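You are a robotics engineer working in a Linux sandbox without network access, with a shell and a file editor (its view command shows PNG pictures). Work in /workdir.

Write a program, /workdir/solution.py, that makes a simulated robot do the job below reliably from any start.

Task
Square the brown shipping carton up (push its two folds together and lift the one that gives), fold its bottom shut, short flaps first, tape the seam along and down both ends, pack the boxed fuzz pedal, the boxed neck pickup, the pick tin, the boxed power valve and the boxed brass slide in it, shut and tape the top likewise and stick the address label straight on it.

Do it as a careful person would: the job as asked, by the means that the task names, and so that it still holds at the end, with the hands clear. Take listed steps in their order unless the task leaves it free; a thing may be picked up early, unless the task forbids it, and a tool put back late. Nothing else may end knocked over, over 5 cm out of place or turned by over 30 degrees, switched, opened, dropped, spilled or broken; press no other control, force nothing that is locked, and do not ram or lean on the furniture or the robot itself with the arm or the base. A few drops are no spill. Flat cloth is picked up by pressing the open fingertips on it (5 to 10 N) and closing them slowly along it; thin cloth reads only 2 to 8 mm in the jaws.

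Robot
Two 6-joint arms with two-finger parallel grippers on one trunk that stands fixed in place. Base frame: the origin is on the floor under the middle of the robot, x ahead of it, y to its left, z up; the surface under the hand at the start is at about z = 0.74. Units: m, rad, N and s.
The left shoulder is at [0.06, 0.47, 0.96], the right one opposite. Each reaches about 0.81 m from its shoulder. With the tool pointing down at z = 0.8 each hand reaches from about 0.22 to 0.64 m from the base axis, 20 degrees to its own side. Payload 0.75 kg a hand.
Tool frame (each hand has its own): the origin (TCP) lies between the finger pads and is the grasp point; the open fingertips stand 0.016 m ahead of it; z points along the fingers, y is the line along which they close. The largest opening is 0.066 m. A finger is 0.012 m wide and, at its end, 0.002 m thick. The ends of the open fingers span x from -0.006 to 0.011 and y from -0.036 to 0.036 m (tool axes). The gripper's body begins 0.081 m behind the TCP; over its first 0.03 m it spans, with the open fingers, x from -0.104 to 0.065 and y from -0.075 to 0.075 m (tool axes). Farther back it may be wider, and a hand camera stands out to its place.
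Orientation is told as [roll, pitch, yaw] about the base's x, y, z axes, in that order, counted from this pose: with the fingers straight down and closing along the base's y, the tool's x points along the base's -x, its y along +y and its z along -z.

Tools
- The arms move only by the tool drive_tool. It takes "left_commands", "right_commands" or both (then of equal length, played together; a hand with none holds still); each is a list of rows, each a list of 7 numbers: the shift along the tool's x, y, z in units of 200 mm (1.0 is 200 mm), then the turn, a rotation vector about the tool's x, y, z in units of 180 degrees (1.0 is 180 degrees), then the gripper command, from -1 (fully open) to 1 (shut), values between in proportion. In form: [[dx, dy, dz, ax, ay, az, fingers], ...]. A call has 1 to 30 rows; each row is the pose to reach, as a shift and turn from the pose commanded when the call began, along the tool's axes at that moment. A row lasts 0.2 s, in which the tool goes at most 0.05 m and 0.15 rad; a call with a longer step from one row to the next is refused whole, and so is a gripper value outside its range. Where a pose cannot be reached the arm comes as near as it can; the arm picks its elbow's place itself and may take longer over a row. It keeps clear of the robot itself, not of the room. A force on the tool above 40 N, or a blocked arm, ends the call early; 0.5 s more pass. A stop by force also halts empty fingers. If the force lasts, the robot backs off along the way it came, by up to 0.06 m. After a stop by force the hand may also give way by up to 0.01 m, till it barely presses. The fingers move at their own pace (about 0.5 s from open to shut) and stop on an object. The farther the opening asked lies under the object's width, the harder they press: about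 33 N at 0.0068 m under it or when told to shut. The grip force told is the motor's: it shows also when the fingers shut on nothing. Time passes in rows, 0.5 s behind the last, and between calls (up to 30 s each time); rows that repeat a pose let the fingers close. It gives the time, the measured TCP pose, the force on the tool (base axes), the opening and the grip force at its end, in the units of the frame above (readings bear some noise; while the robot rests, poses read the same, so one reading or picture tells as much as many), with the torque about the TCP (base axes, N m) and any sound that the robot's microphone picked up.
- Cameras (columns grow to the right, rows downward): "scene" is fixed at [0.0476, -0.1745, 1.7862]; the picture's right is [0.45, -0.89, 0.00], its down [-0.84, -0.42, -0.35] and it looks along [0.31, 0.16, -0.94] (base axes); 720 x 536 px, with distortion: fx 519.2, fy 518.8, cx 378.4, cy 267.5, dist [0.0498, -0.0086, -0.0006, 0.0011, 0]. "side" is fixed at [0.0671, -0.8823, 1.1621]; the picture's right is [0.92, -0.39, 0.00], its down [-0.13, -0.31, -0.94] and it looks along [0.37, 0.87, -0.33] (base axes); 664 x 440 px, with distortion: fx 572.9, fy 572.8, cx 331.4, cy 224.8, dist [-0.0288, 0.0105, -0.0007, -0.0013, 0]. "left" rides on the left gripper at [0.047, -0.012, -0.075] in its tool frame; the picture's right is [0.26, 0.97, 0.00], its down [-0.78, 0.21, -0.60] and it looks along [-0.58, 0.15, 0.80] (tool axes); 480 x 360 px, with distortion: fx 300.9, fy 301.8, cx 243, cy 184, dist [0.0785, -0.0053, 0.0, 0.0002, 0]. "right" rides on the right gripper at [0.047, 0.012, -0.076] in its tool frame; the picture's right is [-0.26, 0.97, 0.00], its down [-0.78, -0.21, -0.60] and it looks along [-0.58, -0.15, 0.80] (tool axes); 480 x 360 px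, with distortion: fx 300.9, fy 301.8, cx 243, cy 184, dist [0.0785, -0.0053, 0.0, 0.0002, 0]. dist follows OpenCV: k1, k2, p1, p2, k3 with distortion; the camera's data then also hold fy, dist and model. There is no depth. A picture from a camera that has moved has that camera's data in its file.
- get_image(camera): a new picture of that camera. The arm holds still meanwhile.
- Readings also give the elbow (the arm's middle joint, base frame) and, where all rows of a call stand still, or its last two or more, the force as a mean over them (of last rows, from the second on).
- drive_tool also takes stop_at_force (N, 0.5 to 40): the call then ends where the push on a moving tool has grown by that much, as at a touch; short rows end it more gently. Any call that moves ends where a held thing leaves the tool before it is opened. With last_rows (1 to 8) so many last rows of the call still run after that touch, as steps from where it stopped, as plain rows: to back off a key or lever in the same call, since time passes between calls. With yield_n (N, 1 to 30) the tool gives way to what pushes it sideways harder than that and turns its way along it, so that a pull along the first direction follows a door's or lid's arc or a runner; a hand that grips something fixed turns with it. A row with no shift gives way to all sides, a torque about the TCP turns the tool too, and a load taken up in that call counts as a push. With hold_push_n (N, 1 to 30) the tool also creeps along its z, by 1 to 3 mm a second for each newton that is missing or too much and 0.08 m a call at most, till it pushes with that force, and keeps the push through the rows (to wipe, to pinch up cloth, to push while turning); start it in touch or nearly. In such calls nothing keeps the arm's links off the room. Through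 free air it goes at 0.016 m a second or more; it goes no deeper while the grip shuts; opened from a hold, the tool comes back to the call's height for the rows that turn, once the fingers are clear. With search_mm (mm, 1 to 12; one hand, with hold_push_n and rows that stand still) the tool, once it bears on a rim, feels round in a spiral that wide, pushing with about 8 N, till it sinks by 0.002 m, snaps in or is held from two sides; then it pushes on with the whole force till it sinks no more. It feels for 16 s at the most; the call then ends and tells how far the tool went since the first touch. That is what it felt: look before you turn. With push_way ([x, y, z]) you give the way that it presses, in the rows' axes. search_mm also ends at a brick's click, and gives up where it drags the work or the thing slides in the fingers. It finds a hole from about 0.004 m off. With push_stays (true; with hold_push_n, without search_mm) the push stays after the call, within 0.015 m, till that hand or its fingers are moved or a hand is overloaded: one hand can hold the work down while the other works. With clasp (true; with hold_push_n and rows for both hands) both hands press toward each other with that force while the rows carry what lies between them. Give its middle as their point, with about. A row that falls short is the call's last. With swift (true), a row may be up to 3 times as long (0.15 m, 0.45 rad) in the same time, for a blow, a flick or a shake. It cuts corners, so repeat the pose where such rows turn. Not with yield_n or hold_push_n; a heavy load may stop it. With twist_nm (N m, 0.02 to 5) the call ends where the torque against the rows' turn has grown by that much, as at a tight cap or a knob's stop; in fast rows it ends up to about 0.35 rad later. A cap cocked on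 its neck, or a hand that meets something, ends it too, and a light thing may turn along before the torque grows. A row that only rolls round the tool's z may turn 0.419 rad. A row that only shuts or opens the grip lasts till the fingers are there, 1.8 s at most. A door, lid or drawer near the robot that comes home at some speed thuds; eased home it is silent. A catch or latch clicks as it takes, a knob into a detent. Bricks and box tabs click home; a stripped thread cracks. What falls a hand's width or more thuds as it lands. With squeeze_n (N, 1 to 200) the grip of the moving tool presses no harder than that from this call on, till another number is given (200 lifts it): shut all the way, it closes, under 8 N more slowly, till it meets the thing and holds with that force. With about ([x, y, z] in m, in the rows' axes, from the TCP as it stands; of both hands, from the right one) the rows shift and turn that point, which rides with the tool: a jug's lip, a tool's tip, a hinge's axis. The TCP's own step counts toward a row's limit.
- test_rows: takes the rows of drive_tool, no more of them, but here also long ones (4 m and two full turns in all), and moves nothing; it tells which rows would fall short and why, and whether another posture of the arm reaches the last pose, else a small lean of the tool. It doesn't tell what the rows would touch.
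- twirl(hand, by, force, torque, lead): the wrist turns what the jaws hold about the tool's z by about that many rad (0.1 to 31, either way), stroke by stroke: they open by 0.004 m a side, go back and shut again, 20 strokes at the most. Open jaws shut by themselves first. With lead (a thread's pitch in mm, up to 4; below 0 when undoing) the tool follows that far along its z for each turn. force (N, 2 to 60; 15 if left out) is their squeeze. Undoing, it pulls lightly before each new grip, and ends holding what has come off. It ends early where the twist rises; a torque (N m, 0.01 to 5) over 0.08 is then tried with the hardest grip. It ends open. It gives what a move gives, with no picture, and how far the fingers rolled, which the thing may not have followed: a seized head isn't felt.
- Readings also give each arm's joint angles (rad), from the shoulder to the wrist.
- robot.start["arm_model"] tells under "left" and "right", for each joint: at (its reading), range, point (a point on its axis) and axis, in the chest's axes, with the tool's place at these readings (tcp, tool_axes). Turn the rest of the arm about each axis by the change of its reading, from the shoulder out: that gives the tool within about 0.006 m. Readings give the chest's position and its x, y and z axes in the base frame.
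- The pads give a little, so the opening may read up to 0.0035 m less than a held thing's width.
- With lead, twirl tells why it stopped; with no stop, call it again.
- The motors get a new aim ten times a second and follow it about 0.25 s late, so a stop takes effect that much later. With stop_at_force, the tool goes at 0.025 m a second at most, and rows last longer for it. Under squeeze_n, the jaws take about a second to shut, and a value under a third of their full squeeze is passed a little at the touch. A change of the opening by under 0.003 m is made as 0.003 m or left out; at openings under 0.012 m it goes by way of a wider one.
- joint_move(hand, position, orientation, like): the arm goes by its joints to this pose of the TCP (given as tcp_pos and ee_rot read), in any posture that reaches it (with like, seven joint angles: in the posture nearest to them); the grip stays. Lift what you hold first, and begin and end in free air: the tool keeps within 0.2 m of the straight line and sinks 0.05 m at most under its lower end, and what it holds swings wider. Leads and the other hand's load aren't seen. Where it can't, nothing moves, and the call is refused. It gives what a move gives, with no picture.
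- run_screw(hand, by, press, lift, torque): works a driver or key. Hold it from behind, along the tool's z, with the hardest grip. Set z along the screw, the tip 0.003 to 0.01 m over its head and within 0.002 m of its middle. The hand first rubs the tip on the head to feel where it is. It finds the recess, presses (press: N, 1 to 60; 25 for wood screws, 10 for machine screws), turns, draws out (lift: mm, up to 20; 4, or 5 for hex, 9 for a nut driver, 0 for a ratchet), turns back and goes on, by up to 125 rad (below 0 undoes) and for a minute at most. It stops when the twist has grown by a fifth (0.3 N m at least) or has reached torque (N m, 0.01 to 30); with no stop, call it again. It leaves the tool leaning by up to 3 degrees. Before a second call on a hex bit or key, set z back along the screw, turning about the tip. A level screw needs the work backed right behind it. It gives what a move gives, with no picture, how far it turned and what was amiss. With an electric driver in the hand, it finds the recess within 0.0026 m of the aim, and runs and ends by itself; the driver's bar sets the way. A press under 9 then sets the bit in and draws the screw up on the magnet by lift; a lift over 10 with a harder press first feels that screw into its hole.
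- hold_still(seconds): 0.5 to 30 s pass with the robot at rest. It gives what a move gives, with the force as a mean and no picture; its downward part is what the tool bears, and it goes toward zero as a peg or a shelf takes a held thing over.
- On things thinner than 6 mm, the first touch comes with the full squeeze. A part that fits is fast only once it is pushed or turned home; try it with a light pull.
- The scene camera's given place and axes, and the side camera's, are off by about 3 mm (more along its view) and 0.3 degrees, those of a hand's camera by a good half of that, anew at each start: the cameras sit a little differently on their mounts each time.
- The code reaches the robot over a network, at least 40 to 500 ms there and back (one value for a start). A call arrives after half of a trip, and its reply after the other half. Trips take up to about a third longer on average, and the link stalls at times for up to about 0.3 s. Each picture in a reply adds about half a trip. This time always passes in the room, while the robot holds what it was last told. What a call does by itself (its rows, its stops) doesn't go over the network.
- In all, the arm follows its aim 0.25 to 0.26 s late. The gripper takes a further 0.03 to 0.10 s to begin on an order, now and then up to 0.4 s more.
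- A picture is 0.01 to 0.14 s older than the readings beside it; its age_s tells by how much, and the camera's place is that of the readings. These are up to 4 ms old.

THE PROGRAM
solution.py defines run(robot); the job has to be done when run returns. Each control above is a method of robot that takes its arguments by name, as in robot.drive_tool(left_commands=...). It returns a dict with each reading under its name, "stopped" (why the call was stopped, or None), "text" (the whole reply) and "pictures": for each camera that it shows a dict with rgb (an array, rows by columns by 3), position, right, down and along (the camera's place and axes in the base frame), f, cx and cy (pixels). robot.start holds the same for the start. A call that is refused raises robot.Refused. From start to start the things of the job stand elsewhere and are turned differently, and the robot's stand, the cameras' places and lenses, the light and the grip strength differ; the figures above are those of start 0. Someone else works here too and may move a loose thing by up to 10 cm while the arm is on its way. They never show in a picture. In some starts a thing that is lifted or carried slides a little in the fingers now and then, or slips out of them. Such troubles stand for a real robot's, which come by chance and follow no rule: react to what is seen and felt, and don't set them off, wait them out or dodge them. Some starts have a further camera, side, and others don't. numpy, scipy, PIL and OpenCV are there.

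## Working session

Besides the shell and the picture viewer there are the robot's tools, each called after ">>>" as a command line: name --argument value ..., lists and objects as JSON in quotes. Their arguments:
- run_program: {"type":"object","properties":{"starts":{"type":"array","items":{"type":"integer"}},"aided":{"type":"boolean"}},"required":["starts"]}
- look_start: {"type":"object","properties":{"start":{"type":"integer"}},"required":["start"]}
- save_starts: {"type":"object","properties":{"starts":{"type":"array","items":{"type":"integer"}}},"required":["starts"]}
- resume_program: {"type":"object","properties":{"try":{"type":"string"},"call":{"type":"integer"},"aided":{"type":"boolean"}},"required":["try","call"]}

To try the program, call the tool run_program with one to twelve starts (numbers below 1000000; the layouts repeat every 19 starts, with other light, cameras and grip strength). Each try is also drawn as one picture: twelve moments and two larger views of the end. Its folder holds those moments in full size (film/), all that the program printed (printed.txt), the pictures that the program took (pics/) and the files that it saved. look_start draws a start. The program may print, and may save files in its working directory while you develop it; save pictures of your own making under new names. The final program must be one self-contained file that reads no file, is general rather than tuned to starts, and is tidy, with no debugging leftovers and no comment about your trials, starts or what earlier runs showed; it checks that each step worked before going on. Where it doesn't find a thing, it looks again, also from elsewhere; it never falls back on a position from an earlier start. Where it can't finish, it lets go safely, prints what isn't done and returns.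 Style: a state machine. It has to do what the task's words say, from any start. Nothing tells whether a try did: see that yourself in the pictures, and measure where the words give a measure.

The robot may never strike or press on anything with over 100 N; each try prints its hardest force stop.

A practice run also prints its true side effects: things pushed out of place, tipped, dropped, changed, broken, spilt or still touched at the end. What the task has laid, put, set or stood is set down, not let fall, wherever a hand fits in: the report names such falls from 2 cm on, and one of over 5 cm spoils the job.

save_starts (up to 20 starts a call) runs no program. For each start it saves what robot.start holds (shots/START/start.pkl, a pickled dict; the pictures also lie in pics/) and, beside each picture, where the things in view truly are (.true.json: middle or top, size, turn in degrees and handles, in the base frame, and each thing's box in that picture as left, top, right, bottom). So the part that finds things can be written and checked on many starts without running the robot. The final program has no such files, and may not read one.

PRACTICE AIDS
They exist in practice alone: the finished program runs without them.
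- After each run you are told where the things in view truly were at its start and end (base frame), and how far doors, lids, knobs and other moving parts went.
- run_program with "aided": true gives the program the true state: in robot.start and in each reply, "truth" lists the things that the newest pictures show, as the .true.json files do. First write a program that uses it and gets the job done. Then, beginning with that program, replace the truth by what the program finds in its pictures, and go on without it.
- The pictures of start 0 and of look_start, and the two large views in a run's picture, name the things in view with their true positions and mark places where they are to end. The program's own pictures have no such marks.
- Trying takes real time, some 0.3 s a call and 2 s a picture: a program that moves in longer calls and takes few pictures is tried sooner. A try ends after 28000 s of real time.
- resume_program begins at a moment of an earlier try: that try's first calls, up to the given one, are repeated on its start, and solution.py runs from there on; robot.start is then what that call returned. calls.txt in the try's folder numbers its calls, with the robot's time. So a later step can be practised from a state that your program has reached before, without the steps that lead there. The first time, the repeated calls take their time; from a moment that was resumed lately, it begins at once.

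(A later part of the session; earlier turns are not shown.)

```bash
cd /workdir && ls && wc -l src/*.py exp/aid.py
```

```text
an1.py
an2.py
an3.py
an4.py
build.py
cal1.pkl
cal11.pkl
crop.py
dry.py
ed.py
exp
f2.pkl
g2.pkl
kin.py
last.sh
layouts.pkl
lib.py
mont.py
off.py
old
pics
runs
s1.pkl
shots
solution.py
src
start0
t1.pkl
t1.py
t10a.pkl
t10b.pkl
t10c.pkl
t13a.pkl
t13b.pkl
t2.py
t3.py
t4.py
t8a.pkl
tools.py
u1a.pkl
u1b.pkl
u2a.pkl
u2b.pkl
v
   96 src/a_geom.py
  279 src/b_arm.py
   76 src/c_view.py
   89 src/d_calib.py
   14 src/e_things.py
    5 src/f_sight.py
   85 src/g_poses.py
  392 src/h_job.py
    7 src/i_run.py
   88 exp/aid.py
 1131 total
```

```bash
cd /workdir && cat src/a_geom.py src/b_arm.py
```

```text
import itertools
import re

import cv2
import numpy as np
from scipy.ndimage import map_coordinates
from scipy.optimize import least_squares
from scipy.spatial.transform import Rotation

TABLE = 0.74
X, Y, Z = np.eye(3)
DEG = np.pi / 180
SIDES = ("left", "right")


class Trouble(Exception):
    """A step did not work out."""


# ---------------------------------------------------------------- geometry

def vec(*values):
    return np.array(values, float)


def unit(v):
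    return np.asarray(v, float) / np.linalg.norm(v, axis=-1, keepdims=True)


def norm(v):
    return float(np.linalg.norm(v))


def wrap(angle, period=2 * np.pi):
    return (angle + period / 2) % period - period / 2


def rot(v):
    angle = norm(v)
    if angle < 1e-12:
        return np.eye(3)
    x, y, z = np.asarray(v) / angle
    k = np.array([[0, -z, y], [z, 0, -x], [-y, x, 0]])
    return np.eye(3) + np.sin(angle) * k + (1 - np.cos(angle)) * k @ k


def rotvec(matrix):
    return Rotation.from_matrix(matrix).as_rotvec()


def frame(origin=(0, 0, 0), axes=np.eye(3)):
    pose = np.eye(4)
    pose[:3, :3], pose[:3, 3] = axes, origin
    return pose


def flat_frame(x, y, z, yaw):
    return frame((x, y, z), rot(Z * yaw))


def yaw_of(pose):
    return np.arctan2(pose[1, 0], pose[0, 0])


def inv(pose):
    return frame(-pose[:3, :3].T @ pose[:3, 3], pose[:3, :3].T)


def apply(pose, points):
    return np.asarray(points, float) @ pose[:3, :3].T + pose[:3, 3]


def shifted(pose, by):
    return frame(by) @ pose


def turned(pose, by, about):
    return frame(about - rot(by) @ about, rot(by)) @ pose


def blend(a, b, t):
    turn = rotvec(b[:3, :3] @ a[:3, :3].T)
    return frame(a[:3, 3] + t * (b[:3, 3] - a[:3, 3]), rot(turn * t) @ a[:3, :3])


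def gap(a, b):
    """Distance and angle between two poses."""
    return norm(a[:3, 3] - b[:3, 3]), norm(rotvec(a[:3, :3].T @ b[:3, :3]))


def tool(point, along, closing, ahead=0.0):
    """The tool pose that has the place `ahead` of the TCP at `point`."""
    z = unit(along)
    y = unit(closing - z * np.dot(closing, z))
    return frame(point - z * ahead, np.column_stack([np.cross(y, z), y, z]))


# ---------------------------------------------------------------- arms

JOINTS = [0, 1, 3, 4, 5, 6]
TOOL_DOWN = np.diag([-1.0, 1, -1])
TIP = 0.016
OPENING = 0.066
REACH = 0.578
STIFFNESS = vec(80, 215, 215, 62, 250, 14)


def camera_pose(picture):
    axes = np.column_stack([picture["right"], picture["down"], picture["along"]])
    return frame(picture["position"], Rotation.from_matrix(axes).as_matrix())


class Arm:
    """Kinematics of one arm, with the correction from its readings to its true pose."""

    def __init__(self, start, side):
        model = start["arm_model"][side]
        chest = np.array(start["chest position"])
        self.side = side
        self.sign = 1 if side == "left" else -1
        self.home = np.array(model["at"])[JOINTS]
        self.limits = np.array(model["range"])[JOINTS]
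        self.points = np.array(model["point"])[JOINTS] + chest
        self.axes = unit(np.array(model["axis"])[JOINTS])
        axes = Rotation.from_matrix(np.array(model["tool_axes"]).T).as_matrix()
        self.tcp = frame(np.array(model["tcp"]) + chest, axes)
        self.offset = np.zeros(6)
        self.mount = np.eye(4)
        self.grip = -1.0
        self.carry()
        self.read(start)
        self.resync()
        self.camera = inv(self.reading) @ camera_pose(start["pictures"][side])

    def read(self, reply):
        turn = Rotation.from_euler("xyz", reply[self.side + "_ee_rot"]).as_matrix()
        self.reading = frame(reply[self.side + "_tcp_pos"], turn @ TOOL_DOWN)
        self.q = self.solve(self.reading, np.array(reply[self.side + "_joint angles"])[JOINTS])[0]
        self.force = np.array(reply[self.side + "_ft_force"])
        self.opening = reply[self.side + "_finger_gap"]

    def carry(self, weight=0.0, middle=Z * 0, point=Z * TIP):
        """Tells what the hand bears, and with which point it pushes (both in the tool's frame)."""
        self.weight, self.middle, self.point = weight, middle, point

    def resync(self):
        self.command, self.aim_q = self.reading.copy(), self.q + self.offset
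        self.rubbing, self.push = np.zeros(6), np.zeros(3)

    def ordered(self, q, rubbing, push):
        """The pose to order so that the soft, rubbing joints come to q with the fingertips pushing."""
        now, places, axes = self.chain(q - self.offset)
        radius = norm(((now[:3, 3] + places[4]) / 2 - self.points[1])[:2])
        trail = rubbing * vec(0.0045, 0.024 * radius, 0.007, 0.003, 0.003, 0.006)
        torque = (np.cross(axes, apply(now, self.point) - places) @ push
                  + np.cross(axes, apply(now, self.middle) - places) @ Z * self.weight)
        return self.forward(q - self.offset + trail + torque / STIFFNESS)

    def learn(self, share):
        """In free air, what is left between aim and pose is an error in the tracked command."""
        miss = self.reading @ inv(self.forward(self.aim_q - self.offset))
        self.command = blend(self.command, miss @ self.command, share)

    def chain(self, q):
        """Tool pose, joint places and joint axes at the angles q."""
        turn, shift, places, axes = np.eye(3), np.zeros(3), [], []
        for point, axis, angle in zip(self.points, self.axes, q - self.home):
            places.append(turn @ point + shift)
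            axes.append(turn @ axis)
            step = rot(axes[-1] * angle)
            turn, shift = step @ turn, step @ (shift - places[-1]) + places[-1]
        return frame(shift, turn) @ self.tcp, np.array(places), np.array(axes)

    def forward(self, q):
        return self.chain(q)[0]

    def solve(self, pose, q):
        """The joint angles near q for a tool pose, and the error that is left."""
        for _ in range(40):
            now, places, axes = self.chain(q)
            error = np.r_[pose[:3, 3] - now[:3, 3], 0.2 * rotvec(pose[:3, :3] @ now[:3, :3].T)]
            if norm(error) < 2e-5:
                break
            jac = np.vstack([np.cross(axes, now[:3, 3] - places).T, 0.2 * axes.T])
            step = np.linalg.solve(jac.T @ jac + 1e-5 * np.eye(6), jac.T @ error)
            q = q + step * min(1, 0.4 / np.abs(step).max())
        return q, norm(error)

    def slack(self, q):
        """How far (rad) a posture is from the joints' ends and from a stretched elbow."""
        q = q - self.offset
        stretch = 6 * (REACH - norm(self.chain(q)[1][4] - self.points[1]))
        return min((q - self.limits[:, 0]).min() - 0.04, (self.limits[:, 1] - q).min() - 0.04, stretch)

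    def posture(self, pose, wrist_bend=1):
        """The elbow-up posture for a tool pose, with the wrist bent down (1) or up (-1)."""
        wrist = apply(pose, (0, 0, -0.2)) - self.points[1]
        heading = np.arctan2(wrist[1], wrist[0]) * self.axes[0, 2]
        distance = min(norm(wrist), 0.6)
        half = np.arccos(distance / 0.606)
        rise = np.arctan2(wrist[2], norm(wrist[:2]))
        q = vec(heading, 1.374 - rise - half, 2 * half + 0.197, 0, 0, 0)
        now, _, axes = self.chain(q)
        forearm = now[:3, 2]
        bend = wrist_bend * np.cross(forearm, pose[:3, 2])
        q[4] = wrist_bend * np.arctan2(norm(bend), forearm @ pose[:3, 2])
        q[3] = np.arctan2(axes[3] @ np.cross(axes[4], bend), axes[4] @ bend)
        now, _, axes = self.chain(q)
        q[5] = np.arctan2(axes[5] @ np.cross(now[:3, 1], pose[:3, 1]), now[:3, 1] @ pose[:3, 1])
        q, error = self.solve(pose, q)
        return q if error < 1e-3 else None

    @property
    def pose(self):
        return self.forward(self.q + self.offset)

    @property
    def aim(self):
        return self.forward(self.aim_q)

    @property
    def tip(self):
        return apply(self.pose, Z * TIP)


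def grip_for(opening):
    return float(np.clip(1 - 2 * opening / OPENING, -1, 1))


class Body:
    """Moves both arms along paths given in true poses, and takes pictures."""

    def __init__(self, robot):
        self.robot = robot
        self.left, self.right = (Arm(robot.start, side) for side in SIDES)
        self.arms = {"left": self.left, "right": self.right}
        self.scene_fix = np.eye(4)
        self.reply, self.sounds = robot.start, []

    def take(self, reply):
        self.reply = reply
        self.sounds += re.findall(r"[a-z]+", str(reply.get("heard", "")))
        for arm in self.arms.values():
            arm.read(reply)
        return reply

    def play(self, tracks, free=False, pushes=None, holding=False, **options):
        """Runs one list of (joint angles, grip) per arm."""
        count = max(len(track) for track in tracks.values())
        plans = {}
        for side, track in tracks.items():
            arm = self.arms[side]
            q, rubbing, plans[side] = arm.aim_q, arm.rubbing, []
            ramp = np.zeros((count, 3))
            if pushes and side in pushes:
                ramp = np.linspace(arm.push, pushes[side], count + 1)[1:]
            for (goal, grip), push in zip(track + track[-1:] * count, ramp):
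                q, rubbing = goal, np.clip(rubbing + (goal - q) / 0.001, -1, 1)
                plans[side].append((arm.ordered(q, rubbing, push), grip, q, rubbing, push))
        k = 0
        while k < len(plans[side]):
            before = {s: plan[k - 1][0] if k else self.arms[s].command for s, plan in plans.items()}
            if any(d > 0.049 or a > 0.147 for d, a in (gap(before[s], plans[s][k][0]) for s in plans)):
                for side, plan in plans.items():
                    plan.insert(k, (blend(before[side], plan[k][0], 0.5), *plan[k][1:]))
            else:
                k += 1
        first = 0
        while first < k:
            rows = {}
            for side, plan in plans.items():
                arm, part = self.arms[side], plan[first:first + 30]
                steps = [(inv(arm.command) @ pose, grip) for pose, grip, *_ in part]
                rows[side + "_commands"] = [
                    [float(v) for v in (*(step[:3, 3] / 0.2), *(rotvec(step[:3, :3]) / np.pi), grip)]
                    for step, grip in steps]
                arm.command, arm.grip, arm.aim_q, arm.rubbing, arm.push = part[-1]
            reply = self.take(self.robot.drive_tool(**rows, **options))
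            short = [key for key in reply if "out of reach" in key or "short" in key]
            for side in plans:
                if reply["stopped"] or any(side in key for key in short):
                    self.arms[side].resync()
            let_go = re.search(r"row (\d+).*held thing left", reply["stopped"] or "")
            if let_go and not holding:
                first += int(let_go[1]) - 1
                rest = {side: [(q, grip) for _, grip, q, *_ in plan[first:]] for side, plan in plans.items()}
                return self.play(rest, free, pushes, **options)
            if reply["stopped"] or short:
                raise Trouble(reply["stopped"] or short[0])
            first += 30
        if free:
            for side in plans:
                self.arms[side].learn(0.6)

    def settle(self, within=0.001, tries=3, sides=SIDES):
        """Brings hands in free air closer to their aims."""
        for _ in range(tries):
            tracks = {}
            for side in sides:
                arm = self.arms[side]
                if norm(arm.tip - apply(arm.aim, Z * TIP)) > within:
                    tracks[side] = [(arm.aim_q, arm.grip)]
                    arm.aim_q = arm.q + arm.offset
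            if tracks:
                self.play(tracks, free=True)

    def line(self, left=None, right=None, speed=0.15, openings=None, rows=1, **options):
        """Takes the hands in step through poses, on straight lines."""
        paths = {side: [self.arms[side].aim] + (path if isinstance(path, list) else [path])
                 for side, path in zip(SIDES, (left, right)) if path is not None}
        legs = max(len(path) for path in paths.values()) - 1
        paths = {s: p + p[-1:] * (legs + 1 - len(p)) for s, p in paths.items()}
        lengths = [max(max(d / (0.2 * speed), a / min(0.13, speed), 1e-6)
                       for d, a in (gap(p[k], p[k + 1]) for p in paths.values())) for k in range(legs)]
        marks = np.r_[0, np.cumsum(lengths)]
        times = np.interp(np.linspace(0, marks[-1], max(rows, int(marks[-1]) + 1) + 1)[1:], marks, np.arange(legs + 1))
        tracks = {}
        for side, path in paths.items():
            arm = self.arms[side]
            q, tracks[side] = arm.aim_q, []
            grip = [arm.grip]
            if openings and side in openings:
                wanted = openings[side]
                grip = grip + list(map(grip_for, wanted)) if isinstance(wanted, list) else [grip_for(wanted)]
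            for t in times:
                k = min(int(t), legs - 1)
                q, error = arm.solve(blend(path[k], path[k + 1], t - k), q)
                if error > 1e-3 or arm.slack(q) < -0.035:
                    raise Trouble(f"the {side} hand cannot reach along its way")
                tracks[side].append((q, float(np.interp(t, np.arange(len(grip)), grip))))
        self.play(tracks, **options)

    def swing(self, left=None, right=None, openings=None):
        """Takes the hands through poses in free air, by their joints."""
        tracks = {}
        for side, path in zip(SIDES, (left, right)):
            if path is None:
                continue
            arm = self.arms[side]
            q, tracks[side] = arm.aim_q, []
            grip = grip_for(openings[side]) if openings and side in openings else arm.grip
            for pose in path if isinstance(path, list) else [path]:
                goal = pose if pose.ndim == 1 else arm.posture(pose)
                if goal is None or arm.slack(goal) < -0.035:
                    raise Trouble(f"the {side} hand cannot reach its goal")
                fine = [arm.forward(q + (goal - q) * t) for t in np.linspace(0, 1, 21)]
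                size = np.array([gap(a, b) for a, b in zip(fine, fine[1:])]) / (0.046, 0.138)
                count = int(max(20 * size.max(), np.abs(goal - q).max() / 0.2)) + 1
                tracks[side] += [(q + (goal - q) * (k + 1) / count, grip) for k in range(count)]
                q = goal
        self.play(tracks, free=True)
        for side, track in tracks.items():
            arm, goal = self.arms[side], track[-1][0]
            if np.abs(arm.q + arm.offset - goal).max() > 0.6:
                self.change_posture(arm, goal - arm.offset)

    def change_posture(self, arm, q):
        """Turns the wrist over where the arm has come to its goal in the other posture."""
        pose = arm.forward(q)
        angles = Rotation.from_matrix(pose[:3, :3] @ TOOL_DOWN).as_euler("xyz")
        self.take(self.robot.joint_move(hand=arm.side, position=pose[:3, 3].tolist(), orientation=angles.tolist(),
                                        like=np.insert(q, 2, 0).tolist()))
        arm.resync()

    def both(self, *pairs, **options):
        """Takes the hands through pairs of poses."""
        self.line(*map(list, zip(*pairs)), **options)

    def fingers(self, arm, opening, rows=3, **options):
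        """Sets the opening of a hand where it stands."""
        self.play({arm.side: [(arm.aim_q, grip_for(opening))] * rows}, **options)

    def look(self, camera):
        return View(self.robot.get_image(camera=camera)["pictures"][camera], camera, self)
```

```bash
cd /workdir && cat src/c_view.py src/d_calib.py src/e_things.py src/f_sight.py src/g_poses.py src/i_run.py exp/aid.py build.py
```

```text
# ---------------------------------------------------------------- cameras

class View:
    """A picture with its camera's calibrated pose."""

    def __init__(self, picture, camera, body):
        self.camera = camera
        self.rgb = np.ascontiguousarray(picture["rgb"])
        self.focal = vec(picture["f"], picture.get("fy", picture["f"]))
        self.centre = vec(picture["cx"], picture["cy"])
        self.dist = np.array(picture.get("dist", np.zeros(5)), float)
        self.given = camera_pose(picture)
        if camera in SIDES:
            arm = body.arms[camera]
            self.on_tool, self.opening = arm.camera, arm.opening
            self.q = arm.solve(self.given @ inv(arm.camera), arm.q)[0]
        self.place(body)

    def place(self, body):
        if self.camera in SIDES:
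            arm = body.arms[self.camera]
            self.pose = arm.forward(self.q + arm.offset) @ self.on_tool @ arm.mount
        else:
            self.pose = self.given @ body.scene_fix if self.camera == "scene" else self.given

    def project(self, points):
        local = apply(inv(self.pose), points)
        depth = np.maximum(local[..., 2], 1e-3)
        x, y = np.clip(local[..., 0] / depth, -2, 2), np.clip(local[..., 1] / depth, -2, 2)
        k1, k2, p1, p2, _ = self.dist
        r = x * x + y * y
        scale = 1 + k1 * r + k2 * r * r
        bent = np.stack([x * scale + 2 * p1 * x * y + p2 * (r + 2 * x * x),
                         y * scale + p1 * (r + 2 * y * y) + 2 * p2 * x * y], -1)
        return bent * self.focal + self.centre

    def local_rays(self, pixels):
        plain = ((np.asarray(pixels, float) - self.centre) / self.focal).reshape(-1, 1, 2)
        plain = cv2.undistortPoints(plain, np.eye(3), self.dist).reshape(-1, 2)
        return unit(np.c_[plain, np.ones(len(plain))])

    def on_level(self, pixels, height):
        rays = self.local_rays(pixels) @ self.pose[:3, :3].T
        return self.pose[:3, 3] + rays * (height - self.pose[2, 3]) / rays[:, 2:]

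    def inside(self, pixels, margin=2):
        size = np.array(self.rgb.shape[1::-1])
        return ((pixels >= margin) & (pixels <= size - 1 - margin)).all(-1)

    def free(self):
        """Mask of the pixels that the hand's own fingers leave free."""
        mask = np.full(self.rgb.shape[:2], 255, np.uint8)
        if self.camera in SIDES:
            to_base = self.pose @ inv(self.on_tool)
            for sign in (1, -1):
                outline = [(x, sign * (self.opening / 2 + y), z)
                           for z, xs, ys in ((0.017, (-0.005, 0.01), (-0.001, 0.004)),
                                             (-0.01, (-0.013, 0.018), (0, 0.012)),
                                             (-0.05, (-0.026, 0.03), (0.002, 0.025)))
                           for x in xs for y in ys]
                hull = cv2.convexHull(self.project(apply(to_base, outline)).astype(np.int32))
                cv2.fillConvexPoly(mask, hull, 0)
            mask = cv2.erode(mask, np.ones((11, 11), np.uint8))
        return mask

    def sample(self, points, image=None):
        """The picture's values at a grid of points."""
        pixels = self.project(points).astype(np.float32)
        return cv2.remap(self.rgb if image is None else image, pixels[..., 0], pixels[..., 1], cv2.INTER_LINEAR)


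def level_grid(xs, ys, height):
    x, y = np.meshgrid(xs, ys, indexing="ij")
    return np.stack([x, y, np.full_like(x, height)], -1)


# ---------------------------------------------------------------- calibration

def features(view):
    """SIFT rays and descriptors, of the picture itself and of its view from straight above."""
    grey = cv2.createCLAHE(2.0, (4, 4)).apply(cv2.cvtColor(view.rgb, cv2.COLOR_RGB2GRAY))
    sift = cv2.SIFT_create(700, contrastThreshold=0.025, enable_precise_upscale=True)
    grid = level_grid(np.arange(0.15, 0.85, 0.0012), np.arange(-0.65, 0.7, 0.0012), TABLE + 0.03)
    mask = cv2.erode(view.sample(grid, view.free()), np.ones((5, 5), np.uint8))
    found = []
    for image, free, rectified in ((grey, view.free(), False), (view.sample(grid, grey), mask, True)):
        keys, descriptors = sift.detectAndCompute(image, free)
        if len(keys) < 2:
            found.append((np.zeros((0, 3)), np.zeros((0, 128), np.float32)))
            continue
        pixels = np.array([key.pt for key in keys])
        if rectified:
            pixels = view.project(grid[0, 0] + 0.0012 * np.c_[pixels[:, ::-1], np.zeros(len(keys))])
        found.append((view.local_rays(pixels), np.sqrt(descriptors / descriptors.sum(1, keepdims=True))))
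    return found


def crossing(origin_a, ray_a, origin_b, ray_b):
    """Where two rays pass each other, how far they miss, and their lengths up to there."""
    normal, base = np.cross(ray_a, ray_b), origin_b - origin_a
    square = np.maximum((normal ** 2).sum(-1), 1e-6)
    far_a = (np.cross(base, ray_b) * normal).sum(-1) / square
    far_b = (np.cross(base, ray_a) * normal).sum(-1) / square
    point = (origin_a + ray_a * far_a[:, None] + origin_b + ray_b * far_b[:, None]) / 2
    return point, (base * normal).sum(-1) / np.sqrt(square), far_a, far_b


def match_views(views):
    """Pairs of rays from two views that show the same spot of the bench."""
    found = [features(view) for view in views]
    pairs = []
    for (i, a), (j, b) in itertools.combinations(enumerate(views), 2):
        for (rays_a, desc_a), (rays_b, desc_b) in zip(found[i], found[j]):
            if min(len(rays_a), len(rays_b)) < 2:
                continue
            distance = np.sqrt(np.maximum(2 - 2 * desc_a @ desc_b.T, 0))
            two = np.partition(distance, 1, axis=1)[:, :2]
            best = distance.argmin(1)
            keep = (two[:, 0] < 0.82 * two[:, 1]) & (distance.argmin(0)[best] == np.arange(len(best)))
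            ra, rb = rays_a[keep], rays_b[best[keep]]
            wa, wb = ra @ a.pose[:3, :3].T, rb @ b.pose[:3, :3].T
            point, miss, far_a, far_b = crossing(a.pose[:3, 3], wa, b.pose[:3, 3], wb)
            good = ((np.abs(miss) < 0.06) & (np.minimum(far_a, far_b) > 0.1) & ((wa * wb).sum(1) < 0.99)
                    & (np.abs(point - (0.5, 0, 0.85)) < (0.4, 0.8, 0.22)).all(1))
            pairs += [(i, j, *u, *v) for u, v in zip(ra[good][:40], rb[good][:40])]
    return np.array(pairs).reshape(-1, 8)


def nudge(values):
    return frame(values[:3], rot(values[3:]))


def calibrate(body, views):
    """Finds the joints' zero errors and the cameras' mounting errors from overlapping pictures."""
    pairs = match_views(views)
    first, second = pairs[:, 0].astype(int), pairs[:, 1].astype(int)
    per_arm = [1.8 * DEG] * 6 + [0.0012] * 3 + [0.2 * DEG] * 3
    spread = np.array(per_arm * 2 + [0.0025, 0.0025, 0.004] + [0.3 * DEG] * 3)

    def misses(scaled):
        values = scaled * spread
        for arm, own in zip(body.arms.values(), (values[:12], values[12:24])):
            arm.offset, arm.mount = own[:6], nudge(own[6:])
        body.scene_fix = nudge(values[24:])
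        for view in views:
            view.place(body)
        poses = np.array([view.pose for view in views])
        a, b = poses[first], poses[second]
        _, miss, far_a, far_b = crossing(a[:, :3, 3], np.einsum("nij,nj->ni", a[:, :3, :3], pairs[:, 2:5]),
                                         b[:, :3, 3], np.einsum("nij,nj->ni", b[:, :3, :3], pairs[:, 5:]))
        return miss / np.hypot(np.clip(far_a, 0.2, 0.6), np.clip(far_b, 0.2, 0.6))

    before = {side: arm.offset.copy() for side, arm in body.arms.items()}
    scaled = np.zeros(len(spread))
    for scale in (0.03, 0.015, 0.008, 0.004, 0.003, 0.003):
        weight = 0.35 / scale / np.sqrt(1 + (misses(scaled) / scale) ** 4)
        scaled = least_squares(lambda s: np.r_[weight * misses(s), s], scaled, max_nfev=3, diff_step=1e-4).x
    agreed = np.abs(misses(scaled)) < 0.006
    for side, arm in body.arms.items():
        arm.aim_q = arm.aim_q + arm.offset - before[side]
    cameras = np.array([view.camera for view in views])
    return {name: int((agreed & ((cameras[first] == name) | (cameras[second] == name))).sum())
            for name in (*SIDES, "scene")}



# ---------------------------------------------------------------- the things of the job
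# A carton's frame has x across it (away from the robot), y along its seam (to the left) and z up.
# It lies on the bench under a flat or lying carton, and at the rim of a standing one.

LONG, WIDE, DEEP = 0.102, 0.072, 0.051      # half sizes, to the middle of the board
FLAP, BOARD = 0.07, 0.002
FLAT = 0.172                                # half length of the flat carton
RIMS = {"bottom": TABLE + BOARD + 2 * DEEP + FLAP, "top": TABLE + BOARD + 2 * DEEP}
GOODS = {"pickup": (0.092, 0.044, 0.030), "slide": (0.070, 0.030, 0.030), "pedal": (0.105, 0.054, 0.048),
         "valve": (0.088, 0.036, 0.036), "tin": (0.062, 0.046, 0.020)}
LABEL = (0.09, 0.06)
ROLLER, ROLLER_RADIUS = vec(0.1415, -0.049, 0), 0.012       # in the frame of the lying tape gun, x to its nose


class Sight:
    def __init__(self, body):
        self.body = body


# ---------------------------------------------------------------- hand poses, in the frames of the things

def leaning(toward, lean, closing, point=(0, 0, 0)):
    """A hand with its fingertips at a point and its wrist leaning by some degrees toward a side."""
    return tool(np.array(point, float), -Z * np.cos(lean * DEG) - toward * np.sin(lean * DEG), closing, TIP)


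def touching(hand, normal):
    """Moves a hand off a face so far that the rim of its fingertips just touches."""
    return shifted(hand, normal * (np.abs(normal @ hand[:3, :3]) @ (0.006, 0.002, 0)))


def flap_point(hinge, outward, angle, radius, lift=0.0):
    """A point on the outer face of a flap that is folded in by some degrees, and the normal there."""
    cos, sin = np.cos(angle * DEG), np.sin(angle * DEG)
    normal = outward * cos + Z * sin
    return hinge + radius * (Z * cos - outward * sin) + normal * (BOARD + lift), normal


def at_fold(y, z, lean, opening=0.0):
    """A hand whose right fingertip is at a fold of the flat carton."""
    hand = leaning(Y, lean, Y, (0, y, z))
    return shifted(hand, hand[:3, 1] * opening / 2)


def on_short_flap(sign, angle, radius, lift=0.0):
    point, normal = flap_point(vec(0.008, sign * LONG, -0.004), sign * Y, angle, radius, lift)
    return touching(leaning(sign * Y, 30, Y, point), normal)


def inside_long_flap(sign, angle, lift=0.0):
    """The left (1) or right (-1) hand on the inner face of the far or near long flap."""
    point, normal = flap_point(sign * WIDE * X, sign * X, angle, 0.058, -2 * BOARD - lift)
    return touching(leaning(sign * Y, 33, -sign * X, point), -normal)


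def straddling(angle, height, back=0.0, aside=0.0):
    """The left hand astride the near long flap, with its inner finger on the short flap."""
    hand = touching(leaning(Y, 35, -X, (-WIDE, 0.068, height)), Z)
    return turned(hand, Y * angle * DEG, vec(-WIDE, 0, -BOARD)) @ frame((0, aside, -back))


def on_near_flap(angle, lift=0.0, y=-0.05):
    """The right hand forking the edge of the near long flap."""
    point = (-WIDE - BOARD + 0.068 * np.sin(angle * DEG), y, 0.058 * np.cos(angle * DEG) + BOARD + lift)
    return touching(leaning(-Y, 30, X, point), Z)


def on_far_flap(angle, lift=0.0, y=-0.05):
    """The right hand forking the edge of the far long flap."""
    point, _ = flap_point(vec(WIDE, y, 0), X, angle, 0.057)
    overhang = max(0, -0.013 * np.sin(angle * DEG))
    return touching(leaning(-Y, 35, X, point + (overhang - 0.014, 0, lift)), Z)


def at_corners(carton, wide=0.0, back=0.0):
    """Both hands, 0.04 m open, round two opposite upright edges of a standing carton."""
    hands = []
    for sign in (1, -1):
        out = sign * unit(carton[:3, 0] + carton[:3, 1])
        corner = apply(carton, (sign * (WIDE + BOARD), sign * (LONG + BOARD), -0.022))
        hand = leaning(unit(out / 2 + sign * Y), 25, sign * np.cross(Z, out), corner + out * (wide - 0.015))
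        hands.append(hand @ frame((0, 0, -back)))
    return hands


def prongs(point, roll, out=0.0, tilt=17):
    """Both hands with their open fingertips on the carton's ends."""
    hands = []
    for sign in (1, -1):
        hand = touching(leaning(sign * Y, 90 - tilt, sign * X, point + sign * Y * (LONG + BOARD + out)), sign * Y)
        hands.append(turned(hand, Y * roll * DEG, point))
    return hands


GUN_GRIP = leaning(-X, 2, -Y, (-0.036, -0.018, -0.024))


def taping(y, z, pitch, cant=0.0):
    """The right hand with the gun's roller in the plane of the seam and its nose pitched down."""
    nose = -Z * np.sin(pitch * DEG) - Y * np.cos(pitch * DEG)
    axes = rot(Y * cant * DEG) @ np.column_stack([nose, np.cross(-X, nose), -X])
    return frame(vec(0, y, z) - axes @ ROLLER, axes) @ GUN_GRIP


def run(robot):
    job = Job(robot)
    state = job.survey
    while state:
        state = state()

import pickle,base64,zlib,traceback,os
STATE=None;FROM=None;UNTIL=None;TRUE=True;VERB=0
np.set_printoptions(precision=3,suppress=True,linewidth=200)
LOG=open('log.txt','w');NAMES=dict(pickup='boxed neck pickup',slide='boxed brass slide',pedal='boxed fuzz pedal',valve='boxed power valve',tin='pick tin')
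def log(*a): print(*a,file=LOG);LOG.flush()
def say(*a): print(*a);log(*a)
def truth(r):
    t=r.get('truth',[]); t=t['things'] if isinstance(t,dict) else t
    return {o['name'].replace('brown shipping carton','c'):o for o in t}
def flaps(T): return ' '.join('%s=%.0f'%(k[2:].replace(' flap','').replace(' bottom','B').replace(' top','T').replace(' wall','W'),o['now']) for k,o in sorted(T.items()) if 'now' in o and abs(o['now'])>.6)
class Spy:
    def __init__(s,r): s.r=r;s.n=0;s.T={};s.start=r.start;s.Refused=r.Refused;s.t=r.start['time_s']
    def get_image(s,camera):
        s.n+=1;r=s.r.get_image(camera=camera);s.T.update(truth(r));s.last=truth(r);return r
    def __getattr__(s,k):
        def f(**kw):
            r=getattr(s.r,k)(**kw);s.n+=1;s.t=r.get('time_s',s.t)
            if 'left_tcp_pos' in r:
                fr=[x for x in traceback.extract_stack() if x.name not in('f','play','line','both','swing','settle','fingers','move','roll')][-1]
                log('%3d %6.1f %s:%d'%(s.n,s.t,fr.name,fr.lineno),*['| %s F%s g%.4f'%(np.array(r[a+'_tcp_pos']),np.array(r[a+'_ft_force']).round(0),r[a+'_finger_gap']) for a in SIDES if a+'_commands' in kw],r.get('heard',''),r['stopped'] or '')
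            return r
        return f
def peek(job,tag='',cams=('scene','side')):
    R=job.body.robot;R.T={}
    for c in cams:
        if c!='side' or 'side' in job.cams: R.get_image(c)
    c=R.T.get('c',{});say('  @',R.n,tag,flaps(R.T),'|',c.get('centre'),c.get('yaw'),c.get('tilt'));return R.T
def views_with_truth(sight,kind,cams=('scene','left','right'),guess=None):
    R=sight.body.robot;R.T={};V=[sight.body.look(c) for c in cams]
    if sight.side and (len(cams)<3 or 'c' not in R.T): R.get_image('side')
    sight.known.update(R.T)
    if not os.environ.get('DRY'): pickle.dump(dict(kind=kind,views=[vars(v) for v in V],truth=R.T,guess=guess,q={s:(a.q+a.offset,a.opening) for s,a in sight.body.arms.items()}),open('see_%05d_%s.pkl'%(R.t*10,kind),'wb'))
    return R.T
def near_yaw(yaw,guess): return yaw_of(guess)+wrap(yaw-yaw_of(guess),np.pi)
def rack_of(T):
    w=[o['now'] for k,o in T.items() if k in('c left wall','c right wall')];return w[0]*DEG if w else np.pi/2
class TrueSight:
    known={}
    long_flaps=(0,0)
    def __init__(s,body): s.body=body;s.side='side' in body.robot.start['pictures']
    def tray(s,views):
        T=s.known=s.body.robot.T;o=T.get('order tray');p=o['centre'][:2] if o else np.array(T['boxed fuzz pedal']['centre'][:2])-(.085,.035)
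        if not os.environ.get('DRY'): pickle.dump(dict(kind='survey',views=[vars(v) for v in views],truth=T),open('see_survey.pkl','wb'))
        return flat_frame(*p,TABLE,0)
    def flat(s,guess):
        c=views_with_truth(s,'flat',guess=guess)['c'];F=flat_frame(*c['centre'][:2],TABLE,(c['yaw']+90)*DEG)@frame((0,-.07,0));say('  flat',F[:2,3],round(yaw_of(F)/DEG));return F
    def lying(s,guess):
        T=views_with_truth(s,'lying',guess=guess);c=T['c'];F=flat_frame(*c['centre'][:2],TABLE,near_yaw((c['yaw']+90)*DEG,guess));say('  lying',F[:2,3],round(yaw_of(F)/DEG),flaps(T),'off',(inv(guess)@F)[:2,3],c['centre'][2],c['tilt']);return F,rack_of(T)
    def standing(s,guess):
        T=views_with_truth(s,'standing',guess=guess);c=T['c'];F=flat_frame(*c['centre'][:2],guess[2,3],near_yaw((c['yaw']+90)*DEG,guess));up=guess[2,3]<.88
        r=rack_of(T);F=F@frame(.072*vec(np.sin(r)*(-1 if up else 1),-np.cos(r),0))
        e='top' if up else 'bottom';n=[T.get('c %s %s flap'%(k,e),{}).get('now',0) for k in(('back','front') if up else('front','back'))];s.long_flaps=tuple(min(0,v) for v in n)
        say('  standing',F[:2,3],round(yaw_of(F)/DEG),flaps(T),'off',(inv(guess)@F)[:2,3],c['centre'][2],c['tilt']);return F
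    def gun(s,guess):
        o=views_with_truth(s,'gun',('scene','right')).get('red tape gun') or s.known['red tape gun'];say('  gun',o['centre'],o['yaw'],o['tilt']);return flat_frame(*o['centre'][:2],.769,o['yaw']*DEG)
    def good(s,name,tray):
        o=views_with_truth(s,'good_'+name,('scene',)).get(NAMES[name]) or s.known[NAMES[name]];return flat_frame(*o['centre'][:2],o['foot_top_z'][1],o['yaw']*DEG)
    def label(s,guess):
        o=views_with_truth(s,'label',('scene','right')).get('address label') or s.known['address label'];return flat_frame(*o['centre'],(o['yaw']+90)*DEG)
def dump(job,state):
    b=job.body;R=b.robot;b.robot=None;rep=b.reply;b.reply=None
    d=dict(job={k:v for k,v in vars(job).items() if k not in('body','left','right','sight')},body={k:v for k,v in vars(b).items() if k not in('left','right','arms')},arms={s:vars(a) for s,a in b.arms.items()},sight={k:v for k,v in vars(job.sight).items() if k not in('body','views')},state=state,t=R.t)
    if not os.environ.get('DRY'): pickle.dump(d,open('st_%05d_%s.pkl'%(round(R.t*10),state),'wb'))
    b.robot=R;b.reply=rep
def load(R):
    d=pickle.loads(zlib.decompress(base64.b64decode(STATE)));job=Job.__new__(Job);b=job.body=Body.__new__(Body);vars(b).update(d['body']);b.robot=R;b.arms={}
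    for s in SIDES:
        a=Arm.__new__(Arm);vars(a).update(d['arms'][s]);b.arms[s]=a;setattr(b,s,a);setattr(job,s,a)
    vars(job).update(d['job']);job.sight=Sight.__new__(Sight);vars(job.sight).update(d['sight']);job.sight.body=b;b.take(R.start);return job,d['state']
def run(robot):
    global Sight
    if TRUE: Sight=TrueSight
    R=Spy(robot)
    if STATE: job,name=load(R)
    else: job,name=Job(R),'survey';job.cams=list(robot.start['pictures'])
    state=getattr(job,FROM or name);first=True
    while state:
        dump(job,state.__name__)
        if UNTIL and not first and state.__name__ in UNTIL.split(): break
        say('==',state.__name__,R.t);first=False
        if os.environ.get('DRY'): robot.state=state.__name__;robot.job=job
        try: state=state()
        except Trouble as e:
            say('TROUBLE',e,[(x.name,x.lineno) for x in traceback.extract_tb(e.__traceback__)][1:3]);peek(job)
            if os.environ.get('DRY'): raise
            break
    if hasattr(job,'agreed') and not STATE: say('agreed',job.agreed,*[a.offset/DEG for a in job.body.arms.values()])
# build.py            -> final solution.py
# build.py aid [exp/x.py] [st=run/prefix] [FROM=.. UNTIL=.. TRUE=0]
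import sys,glob,base64,zlib,pickle,os
s=''.join(open(f).read() for f in sorted(glob.glob('src/*.py')))
open('lib.py','w').write(s)
if len(sys.argv)>1:
    s+='\n'+open('exp/aid.py').read()
    for a in sys.argv[2:]:
        if a.startswith('st='):
            r,n=a[3:].split('/');f=sorted(glob.glob('runs/%s/st_*%s*.pkl'%(r.replace(':','_start') if ':' in r else r+'*',n)))[0];d=pickle.load(open(f,'rb'))
            s+='\nSTATE=%r\n'%base64.b64encode(zlib.compress(open(f,'rb').read()))
            calls=[l.split() for l in open(os.path.dirname(f)+'/calls.txt')]
            print(f,'-> resume',os.path.basename(os.path.dirname(f)),'call',[c[0] for c in calls if abs(float(c[1])-d['t'])<.051 and c[3]!='get_image'])
        elif '=' in a:
            k,v=a.split('=');s+='\n%s=%r\n'%(k,int(v) if v.isdigit() else v)
        else: s+='\n'+open(a).read()
open('solution.py','w').write(s)
```

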